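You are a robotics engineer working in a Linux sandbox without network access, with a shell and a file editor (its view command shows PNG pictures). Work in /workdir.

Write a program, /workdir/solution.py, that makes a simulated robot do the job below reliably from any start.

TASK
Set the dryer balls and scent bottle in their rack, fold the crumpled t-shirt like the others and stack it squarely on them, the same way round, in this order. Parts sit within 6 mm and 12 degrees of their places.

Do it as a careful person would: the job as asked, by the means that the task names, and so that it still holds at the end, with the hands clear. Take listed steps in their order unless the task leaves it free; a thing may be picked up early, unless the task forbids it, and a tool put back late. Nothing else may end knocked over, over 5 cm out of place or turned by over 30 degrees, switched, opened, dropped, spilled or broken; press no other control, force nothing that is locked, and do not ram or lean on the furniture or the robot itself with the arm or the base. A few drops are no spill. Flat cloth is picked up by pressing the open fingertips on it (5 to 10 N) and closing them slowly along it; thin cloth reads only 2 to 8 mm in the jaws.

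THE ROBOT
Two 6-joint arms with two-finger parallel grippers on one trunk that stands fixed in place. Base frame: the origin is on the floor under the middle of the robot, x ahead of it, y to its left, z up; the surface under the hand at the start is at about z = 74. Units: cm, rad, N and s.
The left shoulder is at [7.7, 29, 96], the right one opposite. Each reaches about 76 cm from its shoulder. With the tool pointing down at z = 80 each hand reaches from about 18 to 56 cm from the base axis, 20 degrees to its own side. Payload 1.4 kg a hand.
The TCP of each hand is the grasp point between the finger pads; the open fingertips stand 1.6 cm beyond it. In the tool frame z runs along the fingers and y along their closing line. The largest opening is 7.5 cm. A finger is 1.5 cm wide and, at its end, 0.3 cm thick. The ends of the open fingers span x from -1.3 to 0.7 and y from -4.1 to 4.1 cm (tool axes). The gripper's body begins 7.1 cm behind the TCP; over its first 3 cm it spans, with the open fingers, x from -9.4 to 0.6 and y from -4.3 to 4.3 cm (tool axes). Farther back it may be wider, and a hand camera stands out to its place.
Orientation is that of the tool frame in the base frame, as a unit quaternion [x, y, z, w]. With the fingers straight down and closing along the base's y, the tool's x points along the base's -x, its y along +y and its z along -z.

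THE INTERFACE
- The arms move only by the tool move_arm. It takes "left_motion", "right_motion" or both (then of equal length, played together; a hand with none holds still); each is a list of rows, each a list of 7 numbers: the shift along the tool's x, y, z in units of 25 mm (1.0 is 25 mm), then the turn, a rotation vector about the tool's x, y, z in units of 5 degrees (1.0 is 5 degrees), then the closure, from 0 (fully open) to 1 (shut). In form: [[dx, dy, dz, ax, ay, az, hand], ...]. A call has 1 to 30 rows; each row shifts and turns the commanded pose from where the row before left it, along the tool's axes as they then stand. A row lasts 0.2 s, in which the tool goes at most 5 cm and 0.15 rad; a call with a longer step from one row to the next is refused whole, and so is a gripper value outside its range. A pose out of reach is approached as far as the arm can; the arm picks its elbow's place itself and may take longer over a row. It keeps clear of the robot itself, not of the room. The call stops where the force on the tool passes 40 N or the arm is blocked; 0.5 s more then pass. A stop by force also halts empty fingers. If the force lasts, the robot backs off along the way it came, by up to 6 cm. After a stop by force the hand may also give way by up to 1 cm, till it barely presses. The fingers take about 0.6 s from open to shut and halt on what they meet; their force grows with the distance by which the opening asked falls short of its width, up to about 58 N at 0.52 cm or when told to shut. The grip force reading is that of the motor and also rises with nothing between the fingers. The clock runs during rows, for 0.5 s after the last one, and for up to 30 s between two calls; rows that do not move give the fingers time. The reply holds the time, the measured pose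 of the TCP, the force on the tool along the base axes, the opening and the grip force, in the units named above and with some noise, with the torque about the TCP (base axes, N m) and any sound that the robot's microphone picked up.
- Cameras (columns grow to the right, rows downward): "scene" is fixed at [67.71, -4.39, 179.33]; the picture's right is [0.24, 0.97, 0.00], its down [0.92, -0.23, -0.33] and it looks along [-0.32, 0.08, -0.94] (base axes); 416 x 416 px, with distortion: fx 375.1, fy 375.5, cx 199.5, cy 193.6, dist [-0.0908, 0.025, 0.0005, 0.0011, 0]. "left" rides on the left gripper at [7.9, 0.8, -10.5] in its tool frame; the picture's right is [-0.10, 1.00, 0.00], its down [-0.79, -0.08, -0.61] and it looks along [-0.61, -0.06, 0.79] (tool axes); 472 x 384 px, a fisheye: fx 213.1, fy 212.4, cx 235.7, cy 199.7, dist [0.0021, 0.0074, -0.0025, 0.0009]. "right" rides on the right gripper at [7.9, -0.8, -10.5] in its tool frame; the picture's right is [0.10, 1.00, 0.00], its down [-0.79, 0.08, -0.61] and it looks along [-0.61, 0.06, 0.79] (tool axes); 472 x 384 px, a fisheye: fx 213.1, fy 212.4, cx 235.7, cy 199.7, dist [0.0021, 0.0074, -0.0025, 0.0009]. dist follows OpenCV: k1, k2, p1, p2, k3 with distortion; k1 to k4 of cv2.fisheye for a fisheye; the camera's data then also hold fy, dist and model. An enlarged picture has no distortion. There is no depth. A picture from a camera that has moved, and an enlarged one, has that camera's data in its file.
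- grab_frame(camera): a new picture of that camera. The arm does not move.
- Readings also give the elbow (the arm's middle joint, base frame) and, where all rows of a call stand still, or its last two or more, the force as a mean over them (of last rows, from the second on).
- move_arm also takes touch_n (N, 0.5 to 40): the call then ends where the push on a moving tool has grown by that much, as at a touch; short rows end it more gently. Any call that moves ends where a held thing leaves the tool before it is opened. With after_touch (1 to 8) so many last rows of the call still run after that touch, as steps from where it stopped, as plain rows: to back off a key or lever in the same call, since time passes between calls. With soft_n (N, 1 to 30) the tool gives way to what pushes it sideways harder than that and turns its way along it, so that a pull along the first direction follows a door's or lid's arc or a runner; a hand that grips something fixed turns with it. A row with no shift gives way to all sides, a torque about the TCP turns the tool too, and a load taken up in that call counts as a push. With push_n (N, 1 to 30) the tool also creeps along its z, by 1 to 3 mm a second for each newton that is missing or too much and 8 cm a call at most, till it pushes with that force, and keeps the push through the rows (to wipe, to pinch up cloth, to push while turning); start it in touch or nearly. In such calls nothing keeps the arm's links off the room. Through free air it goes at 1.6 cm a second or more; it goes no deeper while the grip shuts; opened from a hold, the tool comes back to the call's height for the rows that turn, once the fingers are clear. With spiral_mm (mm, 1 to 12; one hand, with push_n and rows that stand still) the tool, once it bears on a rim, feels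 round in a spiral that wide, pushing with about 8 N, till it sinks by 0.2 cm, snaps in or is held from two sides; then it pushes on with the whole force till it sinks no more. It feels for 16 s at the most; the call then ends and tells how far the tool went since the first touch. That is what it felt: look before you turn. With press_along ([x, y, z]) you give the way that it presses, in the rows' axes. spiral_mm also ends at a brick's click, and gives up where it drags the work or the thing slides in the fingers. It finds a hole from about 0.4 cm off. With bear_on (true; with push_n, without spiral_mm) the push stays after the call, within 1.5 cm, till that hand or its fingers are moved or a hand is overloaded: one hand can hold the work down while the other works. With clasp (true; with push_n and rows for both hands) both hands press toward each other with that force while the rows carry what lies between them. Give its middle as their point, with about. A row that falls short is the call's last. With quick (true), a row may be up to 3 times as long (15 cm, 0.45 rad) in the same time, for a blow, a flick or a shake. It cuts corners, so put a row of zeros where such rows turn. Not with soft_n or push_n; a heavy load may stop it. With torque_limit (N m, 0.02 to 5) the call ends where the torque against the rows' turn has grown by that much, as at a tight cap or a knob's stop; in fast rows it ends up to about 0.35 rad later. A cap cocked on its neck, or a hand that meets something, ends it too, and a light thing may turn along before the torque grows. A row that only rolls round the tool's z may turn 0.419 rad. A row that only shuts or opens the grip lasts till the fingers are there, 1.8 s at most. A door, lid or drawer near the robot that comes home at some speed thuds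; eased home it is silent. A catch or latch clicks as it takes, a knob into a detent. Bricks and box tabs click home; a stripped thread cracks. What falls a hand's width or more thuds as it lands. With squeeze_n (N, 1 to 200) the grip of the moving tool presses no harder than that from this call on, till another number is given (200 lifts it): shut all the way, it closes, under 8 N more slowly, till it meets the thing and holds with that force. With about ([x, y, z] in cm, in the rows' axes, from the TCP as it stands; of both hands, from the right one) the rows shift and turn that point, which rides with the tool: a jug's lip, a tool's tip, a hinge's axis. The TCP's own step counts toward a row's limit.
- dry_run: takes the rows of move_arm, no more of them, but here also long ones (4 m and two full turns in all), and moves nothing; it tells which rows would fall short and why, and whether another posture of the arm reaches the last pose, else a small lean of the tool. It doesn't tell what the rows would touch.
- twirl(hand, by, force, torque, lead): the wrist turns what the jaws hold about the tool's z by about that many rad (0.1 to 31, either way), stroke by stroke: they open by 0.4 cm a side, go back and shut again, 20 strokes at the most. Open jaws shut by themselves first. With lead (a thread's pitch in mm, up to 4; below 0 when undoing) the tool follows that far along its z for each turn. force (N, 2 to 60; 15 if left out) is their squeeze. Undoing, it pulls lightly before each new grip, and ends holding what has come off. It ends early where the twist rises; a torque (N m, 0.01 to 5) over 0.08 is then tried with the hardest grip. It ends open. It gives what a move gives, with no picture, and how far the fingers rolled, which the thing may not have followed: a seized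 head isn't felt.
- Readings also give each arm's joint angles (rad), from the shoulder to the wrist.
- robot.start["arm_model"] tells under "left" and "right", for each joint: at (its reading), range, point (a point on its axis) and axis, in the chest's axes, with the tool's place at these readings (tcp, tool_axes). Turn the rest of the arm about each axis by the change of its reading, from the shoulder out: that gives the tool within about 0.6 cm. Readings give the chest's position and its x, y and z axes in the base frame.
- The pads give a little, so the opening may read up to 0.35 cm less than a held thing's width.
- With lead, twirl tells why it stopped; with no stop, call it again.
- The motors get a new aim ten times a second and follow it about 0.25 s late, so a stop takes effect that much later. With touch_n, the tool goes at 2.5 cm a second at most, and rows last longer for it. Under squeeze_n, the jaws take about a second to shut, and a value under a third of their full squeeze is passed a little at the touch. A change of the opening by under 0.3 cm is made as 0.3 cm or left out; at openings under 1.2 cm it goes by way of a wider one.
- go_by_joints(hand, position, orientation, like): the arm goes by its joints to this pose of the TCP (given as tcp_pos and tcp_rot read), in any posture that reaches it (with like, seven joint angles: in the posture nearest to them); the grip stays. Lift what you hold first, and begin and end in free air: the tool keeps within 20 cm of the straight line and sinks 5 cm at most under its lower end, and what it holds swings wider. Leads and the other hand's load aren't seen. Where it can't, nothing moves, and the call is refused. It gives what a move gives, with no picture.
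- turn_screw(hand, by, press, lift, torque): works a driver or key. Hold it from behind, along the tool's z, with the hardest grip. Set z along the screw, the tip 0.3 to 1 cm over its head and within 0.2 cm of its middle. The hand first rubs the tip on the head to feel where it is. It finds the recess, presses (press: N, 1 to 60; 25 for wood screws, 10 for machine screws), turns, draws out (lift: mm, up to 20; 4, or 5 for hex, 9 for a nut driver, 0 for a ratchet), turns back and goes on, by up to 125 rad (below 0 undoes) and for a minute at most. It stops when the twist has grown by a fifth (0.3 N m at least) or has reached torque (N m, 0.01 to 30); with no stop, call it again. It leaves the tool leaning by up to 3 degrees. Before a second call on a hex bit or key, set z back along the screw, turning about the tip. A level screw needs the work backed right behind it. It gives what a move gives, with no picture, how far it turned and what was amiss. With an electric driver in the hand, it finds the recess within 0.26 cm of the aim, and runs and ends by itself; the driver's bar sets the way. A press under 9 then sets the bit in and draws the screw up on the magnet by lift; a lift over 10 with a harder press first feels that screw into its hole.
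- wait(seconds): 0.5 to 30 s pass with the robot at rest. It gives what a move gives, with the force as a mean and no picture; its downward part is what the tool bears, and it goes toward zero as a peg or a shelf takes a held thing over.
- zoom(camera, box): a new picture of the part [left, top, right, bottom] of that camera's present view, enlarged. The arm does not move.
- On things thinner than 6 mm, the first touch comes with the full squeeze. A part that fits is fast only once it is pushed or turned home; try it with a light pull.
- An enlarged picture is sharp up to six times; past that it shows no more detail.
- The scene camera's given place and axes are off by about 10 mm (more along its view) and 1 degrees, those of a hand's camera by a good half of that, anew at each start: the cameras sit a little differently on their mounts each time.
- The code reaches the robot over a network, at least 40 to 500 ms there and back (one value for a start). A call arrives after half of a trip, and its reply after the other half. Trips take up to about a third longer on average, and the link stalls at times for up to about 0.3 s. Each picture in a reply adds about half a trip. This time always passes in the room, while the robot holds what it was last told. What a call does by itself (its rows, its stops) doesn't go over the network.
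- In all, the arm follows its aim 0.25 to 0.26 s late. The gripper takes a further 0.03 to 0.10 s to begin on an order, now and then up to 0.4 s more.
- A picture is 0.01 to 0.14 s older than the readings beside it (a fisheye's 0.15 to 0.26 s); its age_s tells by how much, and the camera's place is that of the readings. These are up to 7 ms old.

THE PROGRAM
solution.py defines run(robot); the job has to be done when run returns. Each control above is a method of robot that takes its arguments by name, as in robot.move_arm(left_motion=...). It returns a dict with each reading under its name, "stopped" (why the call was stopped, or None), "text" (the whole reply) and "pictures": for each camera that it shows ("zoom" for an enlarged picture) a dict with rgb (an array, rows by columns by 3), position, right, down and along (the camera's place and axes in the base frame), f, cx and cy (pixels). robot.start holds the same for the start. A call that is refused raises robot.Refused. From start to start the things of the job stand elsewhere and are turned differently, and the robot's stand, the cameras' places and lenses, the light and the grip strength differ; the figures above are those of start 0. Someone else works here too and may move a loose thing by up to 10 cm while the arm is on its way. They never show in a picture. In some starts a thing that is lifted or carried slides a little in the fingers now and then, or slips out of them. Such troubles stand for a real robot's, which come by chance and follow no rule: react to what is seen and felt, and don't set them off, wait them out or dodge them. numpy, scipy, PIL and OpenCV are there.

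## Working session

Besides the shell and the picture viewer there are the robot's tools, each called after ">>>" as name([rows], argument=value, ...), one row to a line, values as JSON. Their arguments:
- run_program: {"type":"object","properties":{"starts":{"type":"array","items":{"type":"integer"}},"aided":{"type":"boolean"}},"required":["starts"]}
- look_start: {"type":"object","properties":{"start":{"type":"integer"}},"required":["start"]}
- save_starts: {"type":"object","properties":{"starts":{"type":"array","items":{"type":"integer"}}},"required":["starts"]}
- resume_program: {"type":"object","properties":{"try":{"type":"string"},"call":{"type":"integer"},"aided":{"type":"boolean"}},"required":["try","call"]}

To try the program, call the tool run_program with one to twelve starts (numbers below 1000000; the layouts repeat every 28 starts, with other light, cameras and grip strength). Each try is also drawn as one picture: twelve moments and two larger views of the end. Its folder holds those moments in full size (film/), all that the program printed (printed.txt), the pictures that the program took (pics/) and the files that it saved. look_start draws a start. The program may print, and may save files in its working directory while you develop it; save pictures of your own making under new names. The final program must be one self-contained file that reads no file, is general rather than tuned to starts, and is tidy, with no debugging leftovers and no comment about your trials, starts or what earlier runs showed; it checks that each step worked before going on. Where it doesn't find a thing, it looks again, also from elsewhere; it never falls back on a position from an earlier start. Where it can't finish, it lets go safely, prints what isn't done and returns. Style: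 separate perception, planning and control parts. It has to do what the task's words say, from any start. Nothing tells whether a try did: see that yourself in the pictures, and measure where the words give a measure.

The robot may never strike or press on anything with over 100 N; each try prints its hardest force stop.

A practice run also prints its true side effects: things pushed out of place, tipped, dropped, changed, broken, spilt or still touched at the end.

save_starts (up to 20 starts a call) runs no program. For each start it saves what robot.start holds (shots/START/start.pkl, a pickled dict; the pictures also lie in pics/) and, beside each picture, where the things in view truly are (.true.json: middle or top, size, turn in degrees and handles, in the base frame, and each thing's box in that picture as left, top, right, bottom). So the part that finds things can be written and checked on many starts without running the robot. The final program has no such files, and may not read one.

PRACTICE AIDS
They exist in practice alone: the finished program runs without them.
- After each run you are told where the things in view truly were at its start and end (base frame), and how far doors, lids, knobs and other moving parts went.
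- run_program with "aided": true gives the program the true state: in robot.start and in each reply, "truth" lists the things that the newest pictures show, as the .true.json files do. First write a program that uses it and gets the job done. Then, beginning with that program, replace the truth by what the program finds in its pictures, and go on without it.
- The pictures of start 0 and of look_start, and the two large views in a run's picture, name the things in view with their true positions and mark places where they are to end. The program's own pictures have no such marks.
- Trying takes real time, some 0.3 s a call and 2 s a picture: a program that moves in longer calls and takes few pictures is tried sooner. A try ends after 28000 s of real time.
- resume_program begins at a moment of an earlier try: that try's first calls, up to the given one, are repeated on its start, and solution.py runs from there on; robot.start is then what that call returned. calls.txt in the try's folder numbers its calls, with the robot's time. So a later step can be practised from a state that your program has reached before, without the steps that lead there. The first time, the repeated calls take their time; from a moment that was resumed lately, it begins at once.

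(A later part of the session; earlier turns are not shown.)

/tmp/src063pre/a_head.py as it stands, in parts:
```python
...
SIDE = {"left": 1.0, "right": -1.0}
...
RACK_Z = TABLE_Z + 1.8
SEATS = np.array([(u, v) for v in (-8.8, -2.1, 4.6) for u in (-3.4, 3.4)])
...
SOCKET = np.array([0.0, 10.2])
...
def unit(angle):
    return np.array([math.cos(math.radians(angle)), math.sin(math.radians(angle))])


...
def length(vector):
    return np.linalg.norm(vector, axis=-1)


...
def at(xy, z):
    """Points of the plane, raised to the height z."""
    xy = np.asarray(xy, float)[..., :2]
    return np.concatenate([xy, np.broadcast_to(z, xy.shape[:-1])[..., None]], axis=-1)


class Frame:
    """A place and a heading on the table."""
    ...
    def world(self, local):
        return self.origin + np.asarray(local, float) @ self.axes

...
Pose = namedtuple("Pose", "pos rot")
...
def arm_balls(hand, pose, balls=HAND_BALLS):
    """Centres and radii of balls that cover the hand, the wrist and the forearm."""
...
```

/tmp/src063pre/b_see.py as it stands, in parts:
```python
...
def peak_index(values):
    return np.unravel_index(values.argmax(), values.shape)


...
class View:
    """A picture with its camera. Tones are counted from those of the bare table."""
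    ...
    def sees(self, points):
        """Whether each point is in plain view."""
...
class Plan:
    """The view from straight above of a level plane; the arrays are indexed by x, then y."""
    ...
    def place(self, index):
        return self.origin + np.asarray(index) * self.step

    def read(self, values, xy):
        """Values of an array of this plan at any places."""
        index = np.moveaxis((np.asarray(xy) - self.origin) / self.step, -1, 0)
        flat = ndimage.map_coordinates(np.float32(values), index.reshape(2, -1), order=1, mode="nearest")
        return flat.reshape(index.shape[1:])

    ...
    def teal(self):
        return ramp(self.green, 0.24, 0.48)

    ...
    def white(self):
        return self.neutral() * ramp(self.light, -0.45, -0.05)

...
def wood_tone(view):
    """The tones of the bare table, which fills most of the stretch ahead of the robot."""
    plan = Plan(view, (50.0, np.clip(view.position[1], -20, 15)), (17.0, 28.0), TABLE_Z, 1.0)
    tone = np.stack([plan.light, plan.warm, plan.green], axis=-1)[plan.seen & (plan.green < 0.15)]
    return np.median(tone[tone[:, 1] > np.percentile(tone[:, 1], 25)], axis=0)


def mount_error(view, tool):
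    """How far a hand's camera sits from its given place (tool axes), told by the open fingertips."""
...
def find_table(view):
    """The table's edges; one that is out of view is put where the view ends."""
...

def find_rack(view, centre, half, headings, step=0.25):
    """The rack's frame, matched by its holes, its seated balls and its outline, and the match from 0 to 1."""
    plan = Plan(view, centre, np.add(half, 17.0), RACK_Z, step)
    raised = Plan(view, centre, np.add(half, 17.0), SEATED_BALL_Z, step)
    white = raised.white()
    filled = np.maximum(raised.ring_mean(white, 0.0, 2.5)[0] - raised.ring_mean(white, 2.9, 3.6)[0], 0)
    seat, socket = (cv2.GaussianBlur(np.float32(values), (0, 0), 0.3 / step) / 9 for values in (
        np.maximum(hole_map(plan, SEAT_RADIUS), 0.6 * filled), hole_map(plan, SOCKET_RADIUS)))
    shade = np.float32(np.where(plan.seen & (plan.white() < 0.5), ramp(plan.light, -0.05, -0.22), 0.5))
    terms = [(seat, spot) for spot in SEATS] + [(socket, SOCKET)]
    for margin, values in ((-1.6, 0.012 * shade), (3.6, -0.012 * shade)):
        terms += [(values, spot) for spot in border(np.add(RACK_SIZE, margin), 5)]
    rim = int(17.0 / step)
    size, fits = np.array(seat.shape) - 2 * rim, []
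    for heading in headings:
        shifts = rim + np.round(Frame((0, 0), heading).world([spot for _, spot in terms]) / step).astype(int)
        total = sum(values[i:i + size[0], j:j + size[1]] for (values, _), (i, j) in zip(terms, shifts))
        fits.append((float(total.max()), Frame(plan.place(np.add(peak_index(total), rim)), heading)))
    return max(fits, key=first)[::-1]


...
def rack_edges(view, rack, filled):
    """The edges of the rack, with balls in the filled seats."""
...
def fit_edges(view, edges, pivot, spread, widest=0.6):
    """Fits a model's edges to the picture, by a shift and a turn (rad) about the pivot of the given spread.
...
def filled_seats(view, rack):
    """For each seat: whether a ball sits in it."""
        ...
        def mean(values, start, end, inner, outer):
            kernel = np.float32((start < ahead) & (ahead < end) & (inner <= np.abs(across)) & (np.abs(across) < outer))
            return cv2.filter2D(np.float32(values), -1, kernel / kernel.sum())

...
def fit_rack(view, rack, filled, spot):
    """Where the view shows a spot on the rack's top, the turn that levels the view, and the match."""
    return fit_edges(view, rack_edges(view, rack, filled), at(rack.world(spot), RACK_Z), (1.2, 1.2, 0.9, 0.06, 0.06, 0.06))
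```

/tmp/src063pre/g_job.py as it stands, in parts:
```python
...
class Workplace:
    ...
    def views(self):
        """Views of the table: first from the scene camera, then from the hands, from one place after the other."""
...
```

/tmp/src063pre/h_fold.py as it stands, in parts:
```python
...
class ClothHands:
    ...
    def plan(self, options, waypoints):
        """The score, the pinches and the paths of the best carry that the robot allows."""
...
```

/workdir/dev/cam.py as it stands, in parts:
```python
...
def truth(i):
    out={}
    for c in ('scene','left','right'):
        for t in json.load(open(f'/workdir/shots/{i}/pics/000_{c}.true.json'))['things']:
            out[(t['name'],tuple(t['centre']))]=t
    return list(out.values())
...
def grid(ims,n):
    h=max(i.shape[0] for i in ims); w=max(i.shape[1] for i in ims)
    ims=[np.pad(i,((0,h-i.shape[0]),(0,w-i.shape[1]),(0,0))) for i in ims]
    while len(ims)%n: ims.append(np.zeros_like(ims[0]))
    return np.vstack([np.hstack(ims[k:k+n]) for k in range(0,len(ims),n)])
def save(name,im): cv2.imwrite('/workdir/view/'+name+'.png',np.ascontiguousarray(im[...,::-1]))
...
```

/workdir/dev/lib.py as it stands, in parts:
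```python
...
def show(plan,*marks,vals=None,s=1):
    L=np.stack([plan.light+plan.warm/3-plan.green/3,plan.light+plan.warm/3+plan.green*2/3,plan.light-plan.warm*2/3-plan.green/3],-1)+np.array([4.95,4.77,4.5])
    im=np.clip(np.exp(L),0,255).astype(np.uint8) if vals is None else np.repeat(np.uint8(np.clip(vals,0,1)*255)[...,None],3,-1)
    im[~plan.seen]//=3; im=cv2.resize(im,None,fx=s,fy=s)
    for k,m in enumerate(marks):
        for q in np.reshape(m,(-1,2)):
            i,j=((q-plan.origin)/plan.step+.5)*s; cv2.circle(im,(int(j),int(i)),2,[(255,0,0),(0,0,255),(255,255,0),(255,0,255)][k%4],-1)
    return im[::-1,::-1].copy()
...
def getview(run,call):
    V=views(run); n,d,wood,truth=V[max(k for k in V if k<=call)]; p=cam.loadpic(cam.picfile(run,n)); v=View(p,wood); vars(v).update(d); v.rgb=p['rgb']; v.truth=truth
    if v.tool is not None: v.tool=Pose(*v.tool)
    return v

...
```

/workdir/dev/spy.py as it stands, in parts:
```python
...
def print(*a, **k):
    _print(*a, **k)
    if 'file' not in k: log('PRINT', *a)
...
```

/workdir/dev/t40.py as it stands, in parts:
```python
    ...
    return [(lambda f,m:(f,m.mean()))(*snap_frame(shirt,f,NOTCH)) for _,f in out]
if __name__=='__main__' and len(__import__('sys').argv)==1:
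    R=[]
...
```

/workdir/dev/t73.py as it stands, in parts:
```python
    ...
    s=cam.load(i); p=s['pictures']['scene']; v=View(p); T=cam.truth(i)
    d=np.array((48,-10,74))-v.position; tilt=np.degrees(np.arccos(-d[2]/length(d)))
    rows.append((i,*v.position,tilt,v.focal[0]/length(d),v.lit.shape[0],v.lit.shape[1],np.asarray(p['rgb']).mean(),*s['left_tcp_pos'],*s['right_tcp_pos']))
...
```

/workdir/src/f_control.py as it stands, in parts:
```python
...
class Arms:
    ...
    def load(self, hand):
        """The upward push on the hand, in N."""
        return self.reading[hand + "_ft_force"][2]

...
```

```bash
cd /workdir; cat > dev/pv.py <<'EOF'
# helpers for saved starts
from lib import *
import sys
ALL=list(range(32))+list(range(100,240))
def poses(s): return {h:Pose(np.array(s[h+'_tcp_pos']),Rotation.from_quat(s[h+'_tcp_rot']).as_matrix()) for h in SIDE}
def scene(i):
    s=cam.load(i); p=s['pictures']['scene']; v=View(p,wood_tone(View(p))); v.rgb=np.asarray(p['rgb'])
    v.screens=[b for h,P in poses(s).items() for b in zip(*arm_balls(h,P))]
    return s,v
def window(t): return np.array([t.near+t.far,t.right+t.left])/2, np.array([t.far-t.near,t.left-t.right])/2+2
_L={}
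def layout(i):
    # things of a layout, from all starts that share it
    k=i%28
    if k not in _L:
        _L[k]={}
        for j in ALL:
            if j%28==k:
                for t in cam.truth(j): _L[k].setdefault((t['name'],tuple(np.round(t['centre'],0))),t)
    return list(_L[k].values())
EOF
cat > dev/t74.py <<'EOF'
from pv import *
for i in (8,120,148,176,204,232): print(i,[(t['name'][:8],t['centre'][:2]) for t in cam.truth(i) if 'rack' in t['name'] or 'bottle' in t['name']])
W=[];M=[]
for i in ALL:
    s,v=scene(i); P=poses(s)
    w=[wood_tone(View(s['pictures'][c])) for c in ('scene','left','right')]
    m=[mount_error(View(s['pictures'][h]),P[h]) for h in SIDE]
    t=find_table(v)
    W.append(np.ravel(w)); M.append(np.r_[np.ravel(m),t])
W=np.array(W); M=np.array(M); np.save('/tmp/WM.npy',np.c_[ALL,W,M])
print(np.percentile(W,(0,2,10,50,90,98,100),axis=0)); print(np.percentile(M,(0,2,10,50,90,98,100),axis=0))
for k in range(28):
    S=[n for n,i in enumerate(ALL) if i%28==k]; med=np.median(M[S,6:],axis=0)
    for n in S:
        if np.abs(M[n,6:]-med)[[0,1,3]].max()>5: print('table',ALL[n],M[n,6:],med)
for n,i in enumerate(ALL):
    if np.abs(M[n,:6]).max()>1.3: print('mount',i,M[n,:6])
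EOF
time python dev/t74.py
```

```text
8 [('wooden b', [34.3, 25.5]), ('scent bo', [32.9, -22.7])]
120 [('wooden b', [34.3, 25.5]), ('scent bo', [32.9, -22.7])]
148 [('wooden b', [34.3, 25.5]), ('scent bo', [32.9, -22.7])]
176 [('wooden b', [34.3, 25.5]), ('scent bo', [32.9, -22.7])]
204 [('wooden b', [34.3, 25.5]), ('scent bo', [32.9, -22.7])]
232 [('wooden b', [34.3, 25.5]), ('scent bo', [32.9, -22.7])]
[[ 4.03  0.33 -0.29  4.21  0.3  -0.42  4.28  0.39 -0.33]
 [ 4.31  0.34 -0.27  4.27  0.43 -0.33  4.36  0.42 -0.31]
 [ 4.47  0.38 -0.25  4.37  0.51 -0.28  4.45  0.49 -0.27]
 [ 4.63  0.49 -0.2   4.55  0.6  -0.23  4.6   0.59 -0.22]
 [ 4.81  0.58 -0.15  4.73  0.69 -0.19  4.76  0.68 -0.18]
 [ 4.91  0.62 -0.13  4.83  0.74 -0.15  4.81  0.74 -0.14]
 [ 5.06  0.64 -0.13  5.44  0.94 -0.01  4.97  0.78 -0.11]]
[[ -2.    -1.54  -1.49  -1.19  -0.93  -1.62  13.    71.   -92.    24.25]
 [ -1.21  -0.78  -1.03  -0.99  -0.73  -1.21  14.21  72.5  -85.62  27.13]
 [ -0.7   -0.46  -0.64  -0.59  -0.32  -0.73  16.25  74.53 -78.5   37.27]
 [  0.11   0.04  -0.02   0.07   0.14   0.05  24.25  82.62 -65.    45.62]
 [  0.81   0.5    0.69   0.77   0.57   0.79  31.    89.   -49.77  55.48]
 [  1.19   0.67   1.38   1.02   0.83   1.27  34.64  91.5  -39.93  58.  ]
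 [  1.51   0.79   3.87   1.6    1.04   1.61  41.25  93.25 -34.75  60.25]]
table 174 [ 35.    84.25 -80.25  35.75] [ 27.75  84.38 -80.    36.38]
table 202 [ 34.5   83.75 -81.5   37.25] [ 27.75  84.38 -80.    36.38]
table 148 [ 30.75  80.   -74.5   43.25] [ 21.5   80.12 -73.88  42.88]
table 177 [ 28.    75.75 -70.25  51.  ] [ 17.25  75.75 -67.75  51.25]
table 206 [ 34.25  83.5  -74.    46.  ] [ 25.62  83.88 -72.88  47.  ]
table 11 [ 34.75  80.25 -75.    47.75] [ 21.75  80.12 -63.38  46.  ]
table 15 [ 39.25  88.25 -61.    43.  ] [ 29.88  88.38 -60.5   42.25]
table 215 [ 41.25  80.   -61.5   42.5 ] [ 20.5   79.88 -66.    41.75]
table 22 [ 29.5   75.75 -62.75  57.25] [ 17.    74.75 -54.38  57.5 ]
table 164 [ 16.25  72.5  -62.5   45.25] [ 16.12  74.38 -57.38  51.5 ]
mount 3 [-0.88 -0.28  1.48 -1.02 -0.05 -0.56]
mount 5 [ 1.34  0.38 -1.38  0.02 -0.75 -0.26]
mount 6 [ 0.13 -0.34  0.31  0.66  0.41 -1.31]
mount 7 [-0.38  0.21  1.31  0.09  0.56 -0.42]
mount 19 [-1.16 -0.08  1.47  0.83 -0.19 -0.34]
mount 24 [-1.46  0.6   0.04 -0.04 -0.24  0.72]
mount 111 [-0.24  0.42  1.39  0.67 -0.05 -0.67]
mount 116 [-2.   -1.54  3.87 -0.3  -0.3  -0.56]
mount 138 [ 1.51  0.31 -1.37 -0.62 -0.39  0.22]
mount 146 [ 0.16  0.32 -0.13 -0.59 -0.45  1.36]
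mount 148 [-0.48 -0.17  1.36  1.24 -0.71  0.42]
mount 158 [-0.16  0.2   0.64  0.79 -0.25 -1.62]
mount 189 [ 0.59 -0.07 -1.49  0.01  0.47  0.87]
mount 191 [-0.03 -0.43  0.39  0.74  0.55 -1.37]
mount 204 [-0.74 -0.26  0.6  -0.92  0.29  1.61]
mount 207 [ 0.07  0.53  0.13 -0.75  0.21  1.56]
mount 220 [-1.84  0.51  1.31  1.6   0.4  -1.07]
real	0m53.009s
user	0m46.716s
sys	0m7.283s
```

View /workdir/view/a.png

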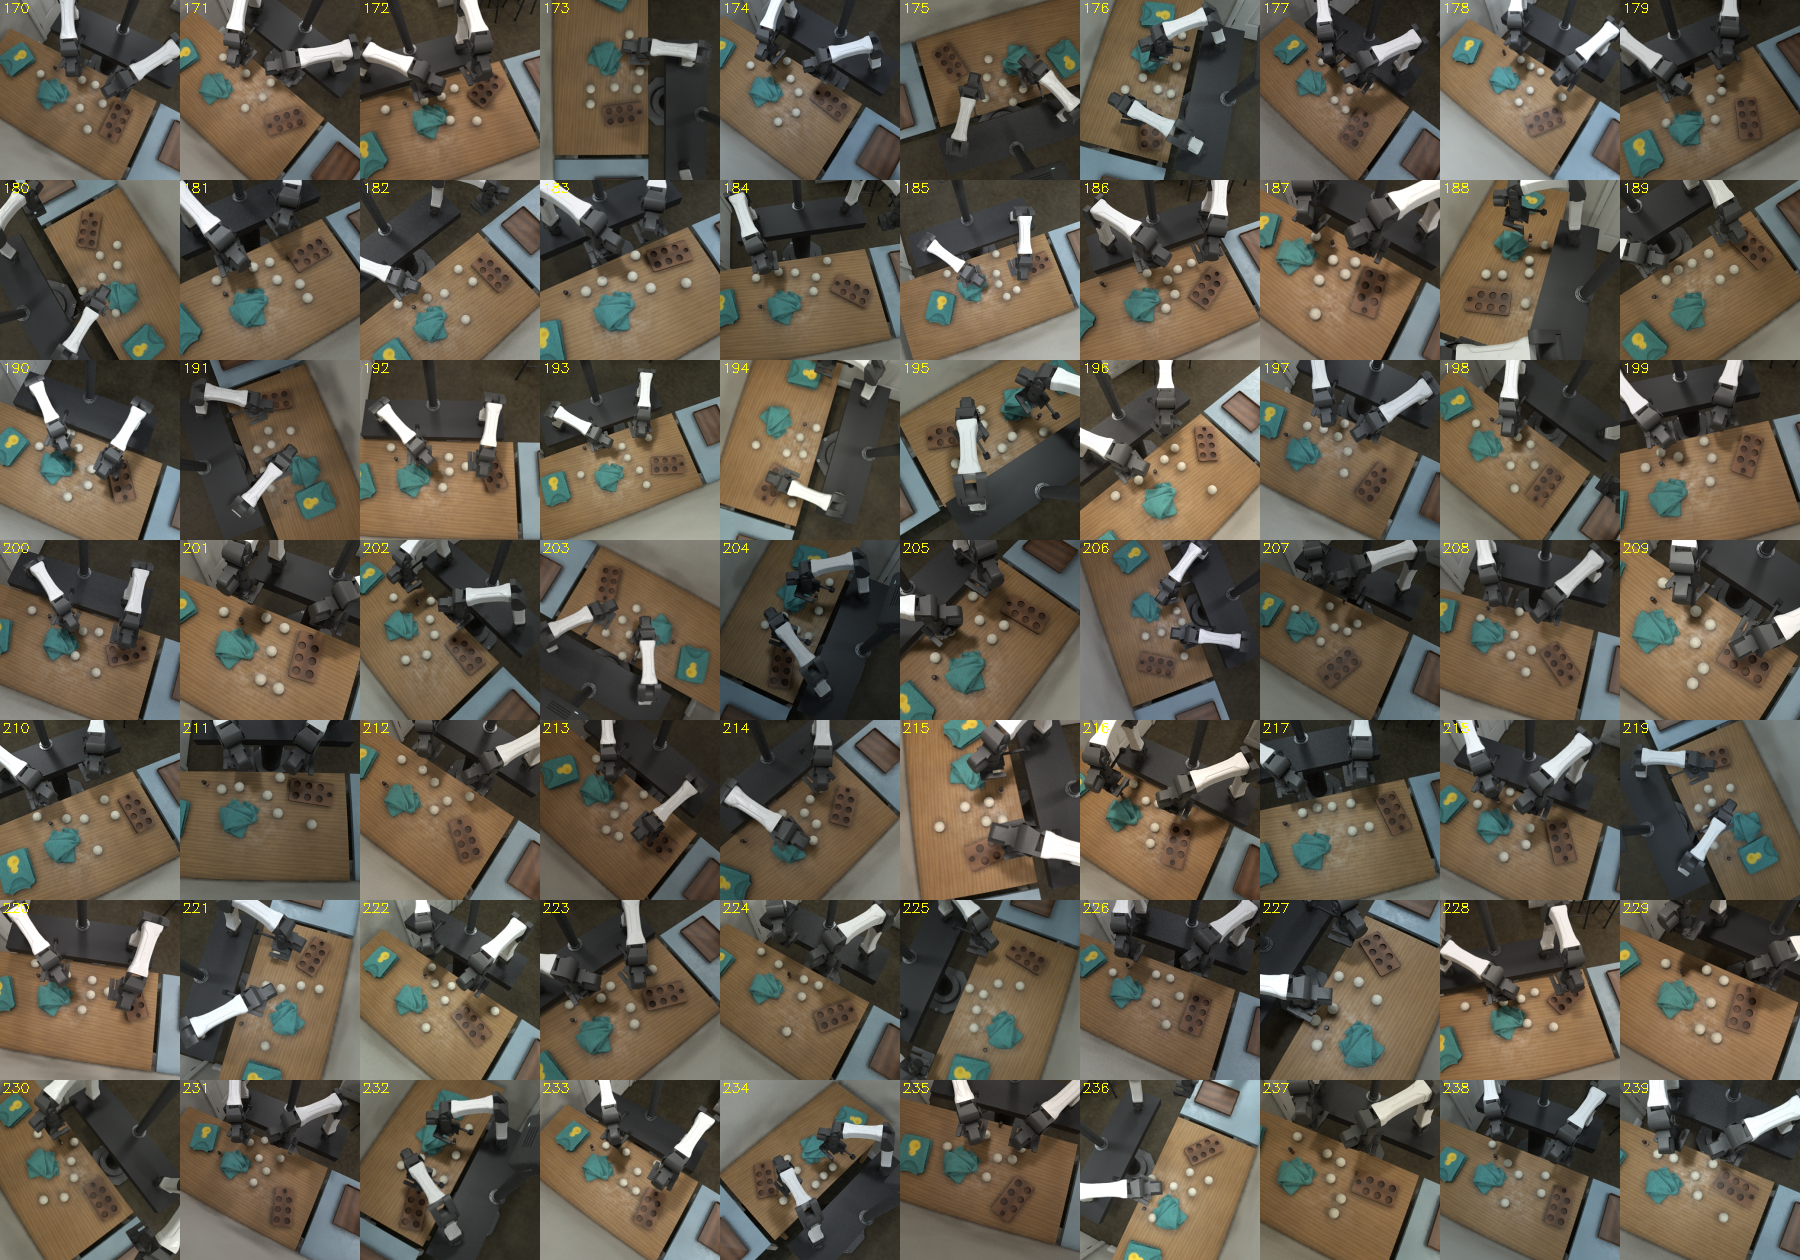

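```bash
cd /workdir; cat > dev/t75.py <<'EOF'
from pv import *
X=np.load('/tmp/WM.npy'); W=X[:,1:10]
print([(i,np.round(cam.load(i)['pictures']['scene']['position']).astype(int).tolist()) for i in ALL if cam.load(i)['pictures']['scene']['position'][0]<35])
ims=[]
for c,h in ((3,'left'),(6,'right')):
    d=np.abs((W[:,c:c+3]-np.median(W[:,c:c+3],axis=0))/(0.15,0.08,0.04)).max(1)
    for n in np.argsort(-d)[:6]:
        i=int(X[n,0]); im=np.asarray(cam.load(i)['pictures'][h]['rgb']).copy(); im=cv2.resize(im,(300,244)); cv2.putText(im,'%d %s %s'%(i,h[0],np.round(W[n,c:c+3],2)),(2,14),0,.5,(255,255,0)); ims.append(im)
for i,h in ((116,'left'),(220,'left'),(220,'right'),(158,'right'),(204,'right'),(138,'left')):
    im=np.asarray(cam.load(i)['pictures'][h]['rgb']).copy(); im=cv2.resize(im,(300,244)); cv2.putText(im,'%d %s'%(i,h[0]),(2,14),0,.5,(255,255,0)); ims.append(im)
cam.save('a',cam.grid(ims,6))
EOF
python dev/t75.py
```

```text
[(27, [25, 36, 215]), (104, [18, 13, 176]), (109, [32, -13, 221]), (111, [15, 20, 182]), (116, [22, 32, 217]), (119, [29, -5, 222]), (120, [12, 38, 209]), (132, [33, -14, 180]), (139, [32, 18, 183]), (140, [20, 13, 183]), (147, [23, -8, 221]), (149, [27, -14, 216]), (169, [13, -5, 188]), (175, [30, 8, 222]), (176, [21, 30, 212]), (180, [32, -11, 218]), (188, [15, 34, 170]), (191, [27, -16, 221]), (194, [31, 16, 222]), (195, [12, 23, 181]), (203, [24, -9, 222]), (204, [14, 32, 211]), (219, [28, -13, 221]), (232, [10, 34, 210]), (234, [7, 40, 212])]
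```

View /workdir/view/a.png

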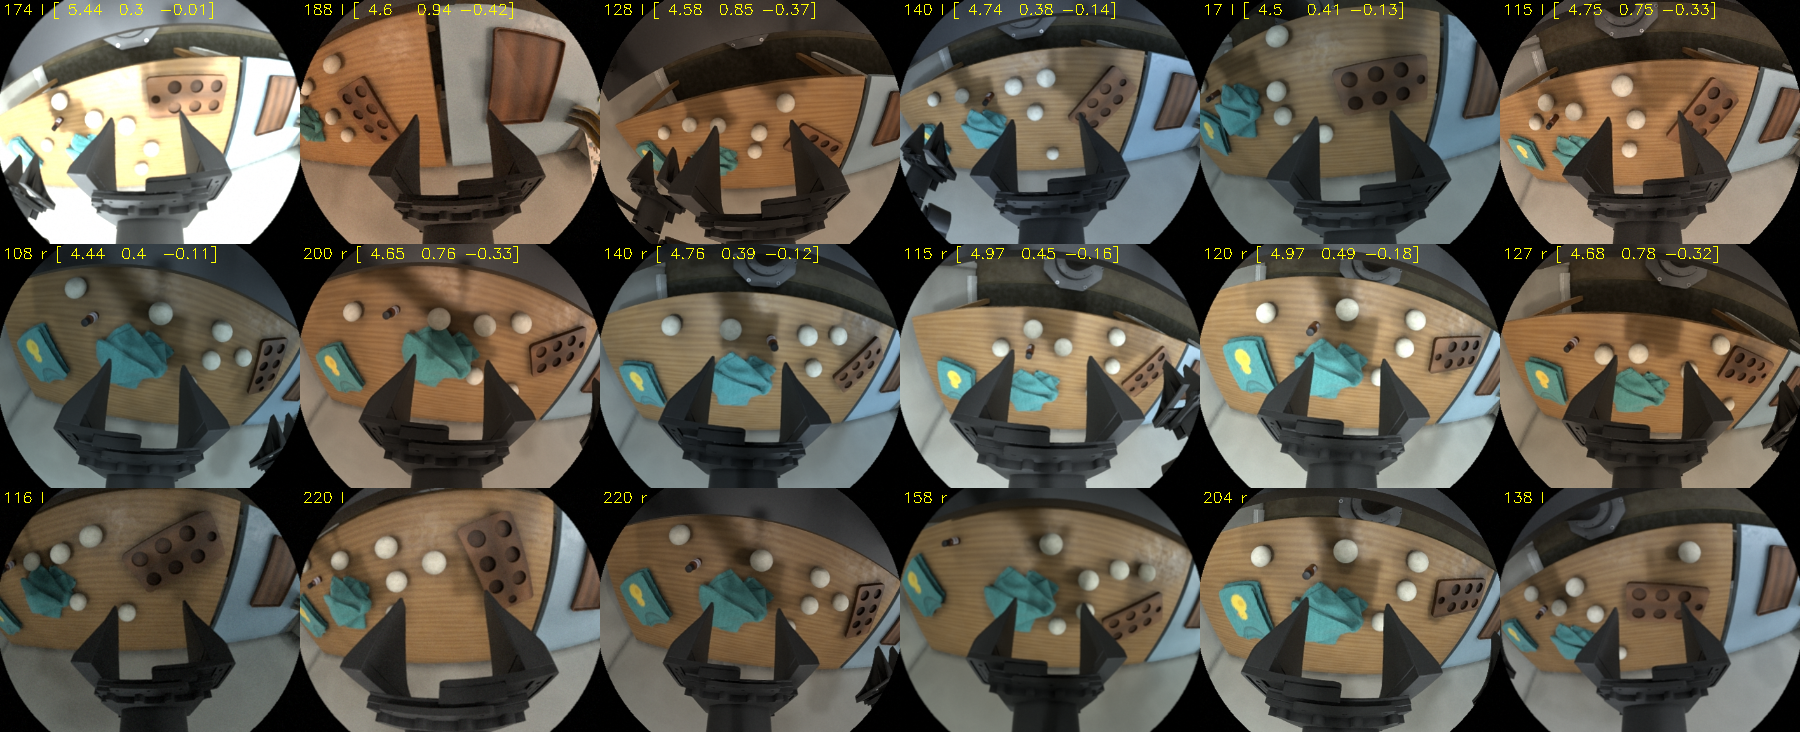

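```bash
cd /workdir; cat > dev/t76.py <<'EOF'
from pv import *
import multiprocessing as mp
old_hole=hole_map
def new_hole(plan, radius):
    known = plan.seen & ~ndimage.binary_dilation(np.maximum(plan.white() * (plan.light > -0.1), plan.teal()) > 0.3, iterations=2)
    light = np.where(known, plan.light, np.nan)
    steps = [plan.read(light, plan.xy + (radius + 0.27) * unit(a)) - plan.read(light, plan.xy + (radius - 0.2) * unit(a)) for a in range(0, 360, 20)]
    return np.maximum(np.nan_to_num(np.tanh(np.array(steps) / K)).mean(axis=0), 0.0)
K=0.1
def cases():
    C=[('s',i,0) for i in ALL[::1]]
    for d in sorted(glob.glob('/workdir/runs/06[0-3]_start*'))+sorted(glob.glob('/workdir/runs/05[6-9]_start*'))[::2]:
        r=d.split('/')[-1].replace('_start','/')
        try: V=views(r)
        except Exception: continue
        ks=[k for k in V if not V[k][1]['fisheye'] and V[k][1]['dist'] is None]
        def near(k):
            T=[t for t in V[k][3] if 'rack' in t['name']]; d=V[k][1]
            if not T: return False
            q=(np.array(T[0]['centre'])-d['position'])@d['axes'].T; return length(q[:2]/q[2]*d['focal']+d['centre']-208)<60 and 700<d['focal'][0]<1700
        ks=[k for k in ks if near(k)]
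        C+=[('r',r,k) for k in sorted(set(ks[:1]+ks[1:2]+ks[-2:]))]
    return C
def one(c):
    global hole_map,K
    if c[0]=='s':
        s,v=scene(c[1]); T=[t for t in layout(c[1]) if 'rack' in t['name']][0]
    else:
        v=getview(c[1],c[2]); T=[t for t in v.truth if 'rack' in t['name']][0]
    F=Frame(T['centre'],T['yaw'])
    if v.sees(at(F.world(np.vstack([SEATS,SOCKET])),RACK_Z)).mean()<.99: return None
    out=[]
    for hm,k in ((old_hole,0),(new_hole,.1),(new_hole,.06),(new_hole,.15)):
        hole_map=hm; K=k; memo={}
        def cached(plan,r,hm=hm): 
            key=(r,plan.origin.tobytes()); return memo[key] if key in memo else memo.setdefault(key,hm(plan,r))
        hole_map=cached
        tot=totals(v,F); out.append(tot)
    return c,out
import inspect
src=open('/workdir/src/b_see.py').read(); src=src[src.index('def find_rack('):src.index('DARKER,')]
exec(src.replace('def find_rack(','def all_rack(').replace("fits.append((float(total.max()), Frame(plan.place(np.add(peak_index(total), rim)), heading)))","fits.append((heading,total,plan.xy[rim:-rim,rim:-rim]))").replace("return max(fits, key=first)[::-1]","return fits"))
def totals(v,F):
    fits=all_rack(v,F.origin,13.0,np.r_[F.heading+np.arange(-6,7,2),F.heading+180+np.arange(-6,7,2)],0.25 )
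    b=max(((t[length(xy-F.origin)<4.6].max(),xy[np.unravel_index(np.where(length(xy-F.origin)<4.6,t,-9).argmax(),t.shape)]) for h,t,xy in fits[:7]),key=first)
    shift=max(t[length(xy-b[1])>2.5].max() for h,t,xy in fits[:7]); flip=max(t.max() for h,t,xy in fits[7:])
    return b[0],b[0]-shift,b[0]-flip
if __name__=='__main__':
    cv2.setNumThreads(1); C=cases(); print(len(C))
    R=[r for r in mp.Pool(2).map(one,C,4) if r]; A=np.array([r[1] for r in R]); pickle.dump(R,open('/tmp/R76.pkl','wb'))
    for kind in 'sr':
        B=A[[r[0][0]==kind for r in R]]; print(kind,len(B)); print(np.percentile(B.reshape(len(B),-1),(0,2,10,50),axis=0))
    for n in np.argsort(A[:,1,1:].min(1))[:8]: print(R[n][0],A[n].ravel())
EOF
time OMP_NUM_THREADS=1 python dev/t76.py
```

```text
388
s 126
[[ 0.31 -0.06 -0.05  0.26 -0.01  0.    0.28 -0.01 -0.03  0.25 -0.    0.01]
 [ 0.42  0.09  0.06  0.36  0.08  0.03  0.37  0.05  0.03  0.34  0.09  0.04]
 [ 0.52  0.2   0.09  0.45  0.16  0.08  0.47  0.16  0.08  0.43  0.15  0.08]
 [ 0.64  0.27  0.14  0.58  0.24  0.13  0.6   0.25  0.13  0.54  0.23  0.12]]
r 216
[[ 0.39 -0.05  0.01  0.32 -0.01 -0.03  0.32 -0.01 -0.02  0.31 -0.01 -0.03]
 [ 0.4   0.08  0.03  0.33  0.08  0.03  0.34  0.05  0.01  0.32  0.09  0.02]
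 [ 0.42  0.14  0.07  0.38  0.11  0.05  0.39  0.09  0.05  0.38  0.12  0.05]
 [ 0.54  0.22  0.12  0.46  0.18  0.1   0.46  0.16  0.1   0.45  0.18  0.09]]
('r', '060/0', 46) [ 0.63  0.21  0.01  0.42  0.1  -0.03  0.43  0.1  -0.02  0.41  0.1  -0.03]
('r', '056/0', 80) [ 0.55  0.13  0.01  0.41  0.09 -0.02  0.41  0.09 -0.02  0.4   0.09 -0.02]
('r', '063/36', 181) [ 0.39 -0.04  0.03  0.32 -0.01  0.06  0.33 -0.01  0.02  0.32 -0.01  0.07]
('r', '063/36', 186) [ 0.4  -0.05  0.02  0.32 -0.01  0.06  0.33 -0.01  0.03  0.32 -0.01  0.07]
('r', '060/0', 147) [ 0.41  0.14  0.02  0.38  0.11 -0.01  0.38  0.11 -0.01  0.38  0.12 -0.  ]
('r', '056/0', 154) [ 0.41  0.14  0.03  0.38  0.11 -0.01  0.38  0.11 -0.01  0.38  0.11 -0.  ]
('s', 216, 0) [ 0.45  0.05  0.04  0.34 -0.01  0.01  0.35 -0.01  0.01  0.33 -0.    0.01]
('s', 164, 0) [ 0.36 -0.06 -0.05  0.3  -0.    0.    0.31 -0.    0.    0.28 -0.    0.01]
real	2m39.253s
user	4m54.528s
sys	0m14.799s
```

```bash
cd /workdir; cat > dev/t77.py <<'EOF'
from pv import *
import multiprocessing as mp
R=pickle.load(open('/tmp/R76.pkl','rb'))
A=np.array([r[1] for r in R]); hard=np.argsort(A[:,0,1:].min(1))
C=[R[n][0] for n in list(hard[:40])+list(hard[40::8])]
def variants(rack):
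    return [Frame(rack.world((0.0, along - 4.2 * flip)), rack.heading + 180.0 * flip) for flip in (0, 1) for along in (0.0, 6.7, -6.7)]
def one(c):
    if c[0]=='s':
        s,v=scene(c[1]); T=[t for t in layout(c[1]) if 'rack' in t['name']][0]
    else:
        v=getview(c[1],c[2]); T=[t for t in v.truth if 'rack' in t['name']][0]
    F=Frame(T['centre'],T['yaw'])
    if c[1]=='063/36' and c[2]>8: F=Frame(F.origin+(0,-6.5),F.heading)
    if c[1]=='063/36' and c[2]<8: F=Frame(F.origin+(0,-2.1),F.heading)
    F,_=find_rack(v,F.origin,3.5,F.heading+np.arange(-4,5,2.)); t=time.time()
    m=[fit_edges(v,rack_edges(v,G,filled_seats(v,G)),at(G.origin,RACK_Z),(0.5,0.5,1.5,0.003,0.003,0.02),0.3)[2] for G in variants(F)]
    return c,m,filled_seats(v,F).sum(),time.time()-t
if __name__=='__main__':
    cv2.setNumThreads(1); R=mp.Pool(2).map(one,C,2); M=np.array([r[1] for r in R]); print(np.mean([r[3] for r in R]))
    g=np.c_[M[:,0],M[:,0]-M[:,1:3].max(1),M[:,0]-M[:,3:].max(1)]; print(np.percentile(g,(0,2,10,50),axis=0))
    for n in np.argsort(g[:,1:].min(1))[:14]: print(R[n][0],M[n],R[n][2])
    for r in R:
        if r[0][1]=='063/36': print(r)
EOF
time OMP_NUM_THREADS=1 python dev/t77.py
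```

```text
1.6971613596647213
[[ 0.56 -0.01 -0.14]
 [ 0.57  0.06 -0.06]
 [ 0.6   0.11  0.02]
 [ 0.71  0.26  0.11]]
('s', 164, 0) [0.6  0.29 0.6  0.52 0.3  0.74] 1
('r', '060/22', 51) [0.59 0.46 0.46 0.71 0.5  0.45] 0
('r', '063/33', 546) [0.6  0.47 0.53 0.62 0.52 0.49] 6
('r', '063/57', 344) [0.61 0.44 0.5  0.62 0.49 0.45] 6
('r', '063/33', 418) [0.61 0.5  0.53 0.62 0.52 0.47] 6
('r', '063/34', 361) [0.59 0.44 0.5  0.59 0.49 0.49] 6
('r', '060/18', 304) [0.58 0.43 0.47 0.57 0.46 0.41] 6
('r', '060/13', 68) [0.71 0.45 0.44 0.7  0.48 0.55] 0
('r', '060/18', 301) [0.6  0.44 0.49 0.58 0.46 0.42] 6
('r', '061/15', 234) [0.67 0.54 0.52 0.64 0.55 0.47] 6
('r', '061/15', 180) [0.68 0.55 0.52 0.65 0.55 0.48] 6
('r', '060/20', 262) [0.58 0.43 0.47 0.55 0.49 0.41] 6
('r', '060/20', 162) [0.64 0.39 0.42 0.61 0.43 0.42] 0
('r', '061/5', 324) [0.61 0.41 0.47 0.57 0.47 0.43] 6
(('r', '063/36', 186), [0.7439186737994306, 0.424318602644913, 0.42303118073040596, 0.5997242554193505, 0.4309983049428604, 0.36883290634659843], np.int64(0), 1.5004651546478271)
(('r', '063/36', 181), [0.7407264754838188, 0.4154383692083556, 0.4407233263786685, 0.5918503741690274, 0.41302245041368596, 0.3903360460185734], np.int64(0), 1.4606919288635254)
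(('r', '063/36', 11), [0.7485363147843624, 0.4097571588769483, 0.4538511255118849, 0.6060543441872079, 0.41397350098695235, 0.38552933795551864], np.int64(0), 1.4229743480682373)
(('r', '063/36', 6), [0.7408530031717215, 0.3323692454644376, 0.2852228376283828, 0.6033140567632908, 0.2700732479074177, 0.2280507516999979], np.int64(0), 1.5716309547424316)
real	1m10.857s
user	2m1.773s
sys	0m13.770s
```

```bash
cd /workdir; cat > dev/t78.py <<'EOF'
from pv import *
ims=[]
for c in (('s',164,0),('s',216,0),('r','060/22',51),('r','060/13',68),('r','060/20',162),('r','063/33',546)):
    if c[0]=='s':
        s,v=scene(c[1]); T=[t for t in layout(c[1]) if 'rack' in t['name']][0]
    else:
        v=getview(c[1],c[2]); T=[t for t in v.truth if 'rack' in t['name']][0]
    F=Frame(T['centre'],T['yaw']); G,_=find_rack(v,F.origin,3.5,F.heading+np.arange(-4,5,2.))
    P=Plan(v,F.origin,20,RACK_Z,.125); ims.append(show(P,F.world(np.vstack([SEATS,SOCKET])),G.world(np.vstack([SEATS,SOCKET]))))
cam.save('a',cam.grid(ims,6))
EOF
python dev/t78.py
```

```text
(no output)
```

View /workdir/view/a.png

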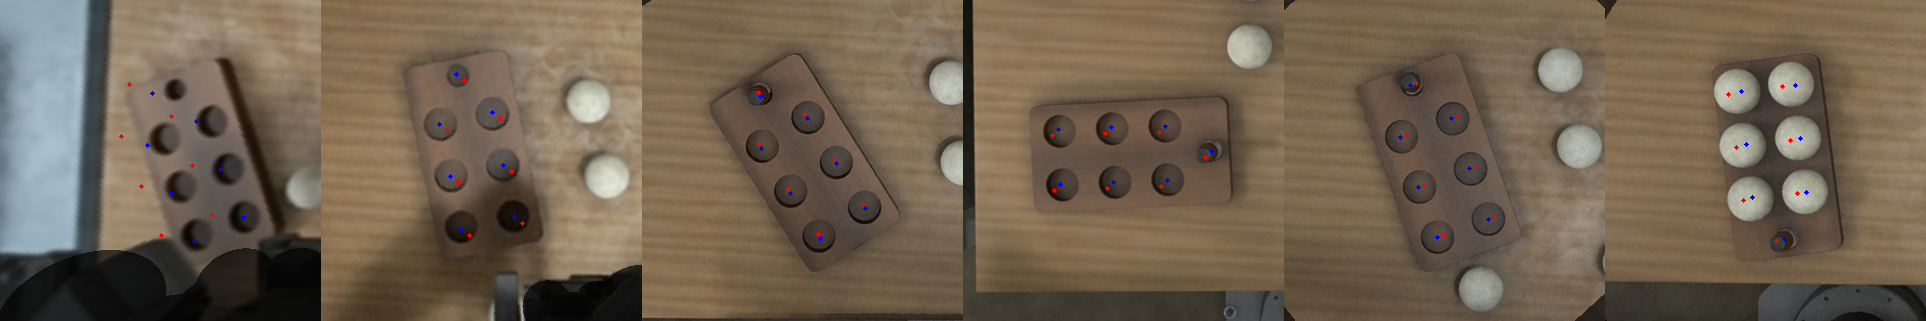

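```bash
cd /workdir; cat > dev/t79.py <<'EOF'
from pv import *
import multiprocessing as mp
def variants(rack):
    return [Frame(rack.world((0.0, along - 4.2 * flip)), rack.heading + 180.0 * flip) for flip in (0, 1) for along in (0.0, 6.7, -6.7)]
def one(r):
    V=views(r); ks=sorted(V); kh=[k for k in ks if V[k][1]['fisheye']][0]; kz=[k for k in ks if k<kh][-1]
    h,z=getview(r,kh),getview(r,kz); T=[t for t in h.truth if 'rack' in t['name']][0]; F=Frame(T['centre'],T['yaw'])
    G,_=find_rack(z,F.origin,4.5 if r!='063/36' else 3,F.heading+np.arange(-4,5,2.))
    mz=[fit_edges(z,rack_edges(z,g,filled_seats(z,g)),at(g.origin,RACK_Z),(0.8, 0.8, 2.0, 0.01, 0.01, 0.03),0.3)[2] for g in variants(G)]
    C,m=find_rack(h,F.origin,3.0,F.heading+np.arange(-8,9,2.)); C=Frame(C.origin,G.heading)
    fits=[fit_rack(h,g,np.zeros(6,bool),(0.,0.)) for g in variants(C)]
    C2,_=find_rack(h,G.origin,6.0,F.heading+np.arange(-8,9,2.))
    return r,mz,[f[2] for f in fits],length(C2.origin-C.origin)
if __name__=='__main__':
    cv2.setNumThreads(1); runs=sorted(glob.glob('/workdir/runs/06[0-3]_start*'))[::-1]; seen={}
    for d in runs+sorted(glob.glob('/workdir/runs/05[5-9]_start*')): seen.setdefault(d.split('start')[1],d.split('/')[-1].replace('_start','/'))
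    R=mp.Pool(2).map(one,list(seen.values()),2); Z=np.array([r[1] for r in R]); H=np.array([r[2] for r in R])
    for M in (Z,H):
        g=np.c_[M[:,0],M[:,0]-M[:,1:3].max(1),M[:,0]-M[:,3:].max(1)]; print(np.percentile(g,(0,5,20,50),axis=0))
        for n in np.argsort(g[:,1:].min(1))[:4]: print(R[n][0],Z[n],H[n])
    print([(r[0],round(r[3],1)) for r in R if r[3]>.5])
EOF
time OMP_NUM_THREADS=1 python dev/t79.py
```

```text
[[0.65 0.24 0.1 ]
 [0.74 0.25 0.11]
 [0.79 0.3  0.13]
 [0.83 0.33 0.16]]
062/26 [0.75 0.48 0.44 0.65 0.48 0.41] [0.78 0.45 0.44 0.59 0.33 0.47]
062/1 [0.65 0.41 0.39 0.54 0.43 0.38] [0.84 0.59 0.45 0.68 0.5  0.47]
060/22 [0.81 0.51 0.49 0.7  0.5  0.53] [0.77 0.53 0.35 0.63 0.49 0.5 ]
060/20 [0.74 0.43 0.43 0.63 0.43 0.39] [0.79 0.56 0.44 0.68 0.49 0.56]
[[0.69 0.14 0.  ]
 [0.77 0.19 0.03]
 [0.78 0.23 0.08]
 [0.8  0.3  0.14]]
060/3 [0.88 0.45 0.42 0.69 0.43 0.44] [0.81 0.45 0.42 0.81 0.35 0.65]
063/39 [0.8  0.52 0.4  0.63 0.52 0.43] [0.87 0.5  0.67 0.86 0.43 0.82]
061/10 [0.87 0.47 0.48 0.68 0.54 0.5 ] [0.86 0.49 0.59 0.83 0.44 0.75]
062/19 [0.88 0.49 0.49 0.7  0.49 0.52] [0.82 0.47 0.36 0.78 0.48 0.68]
[]
real	1m20.400s
user	2m20.166s
sys	0m14.955s
```

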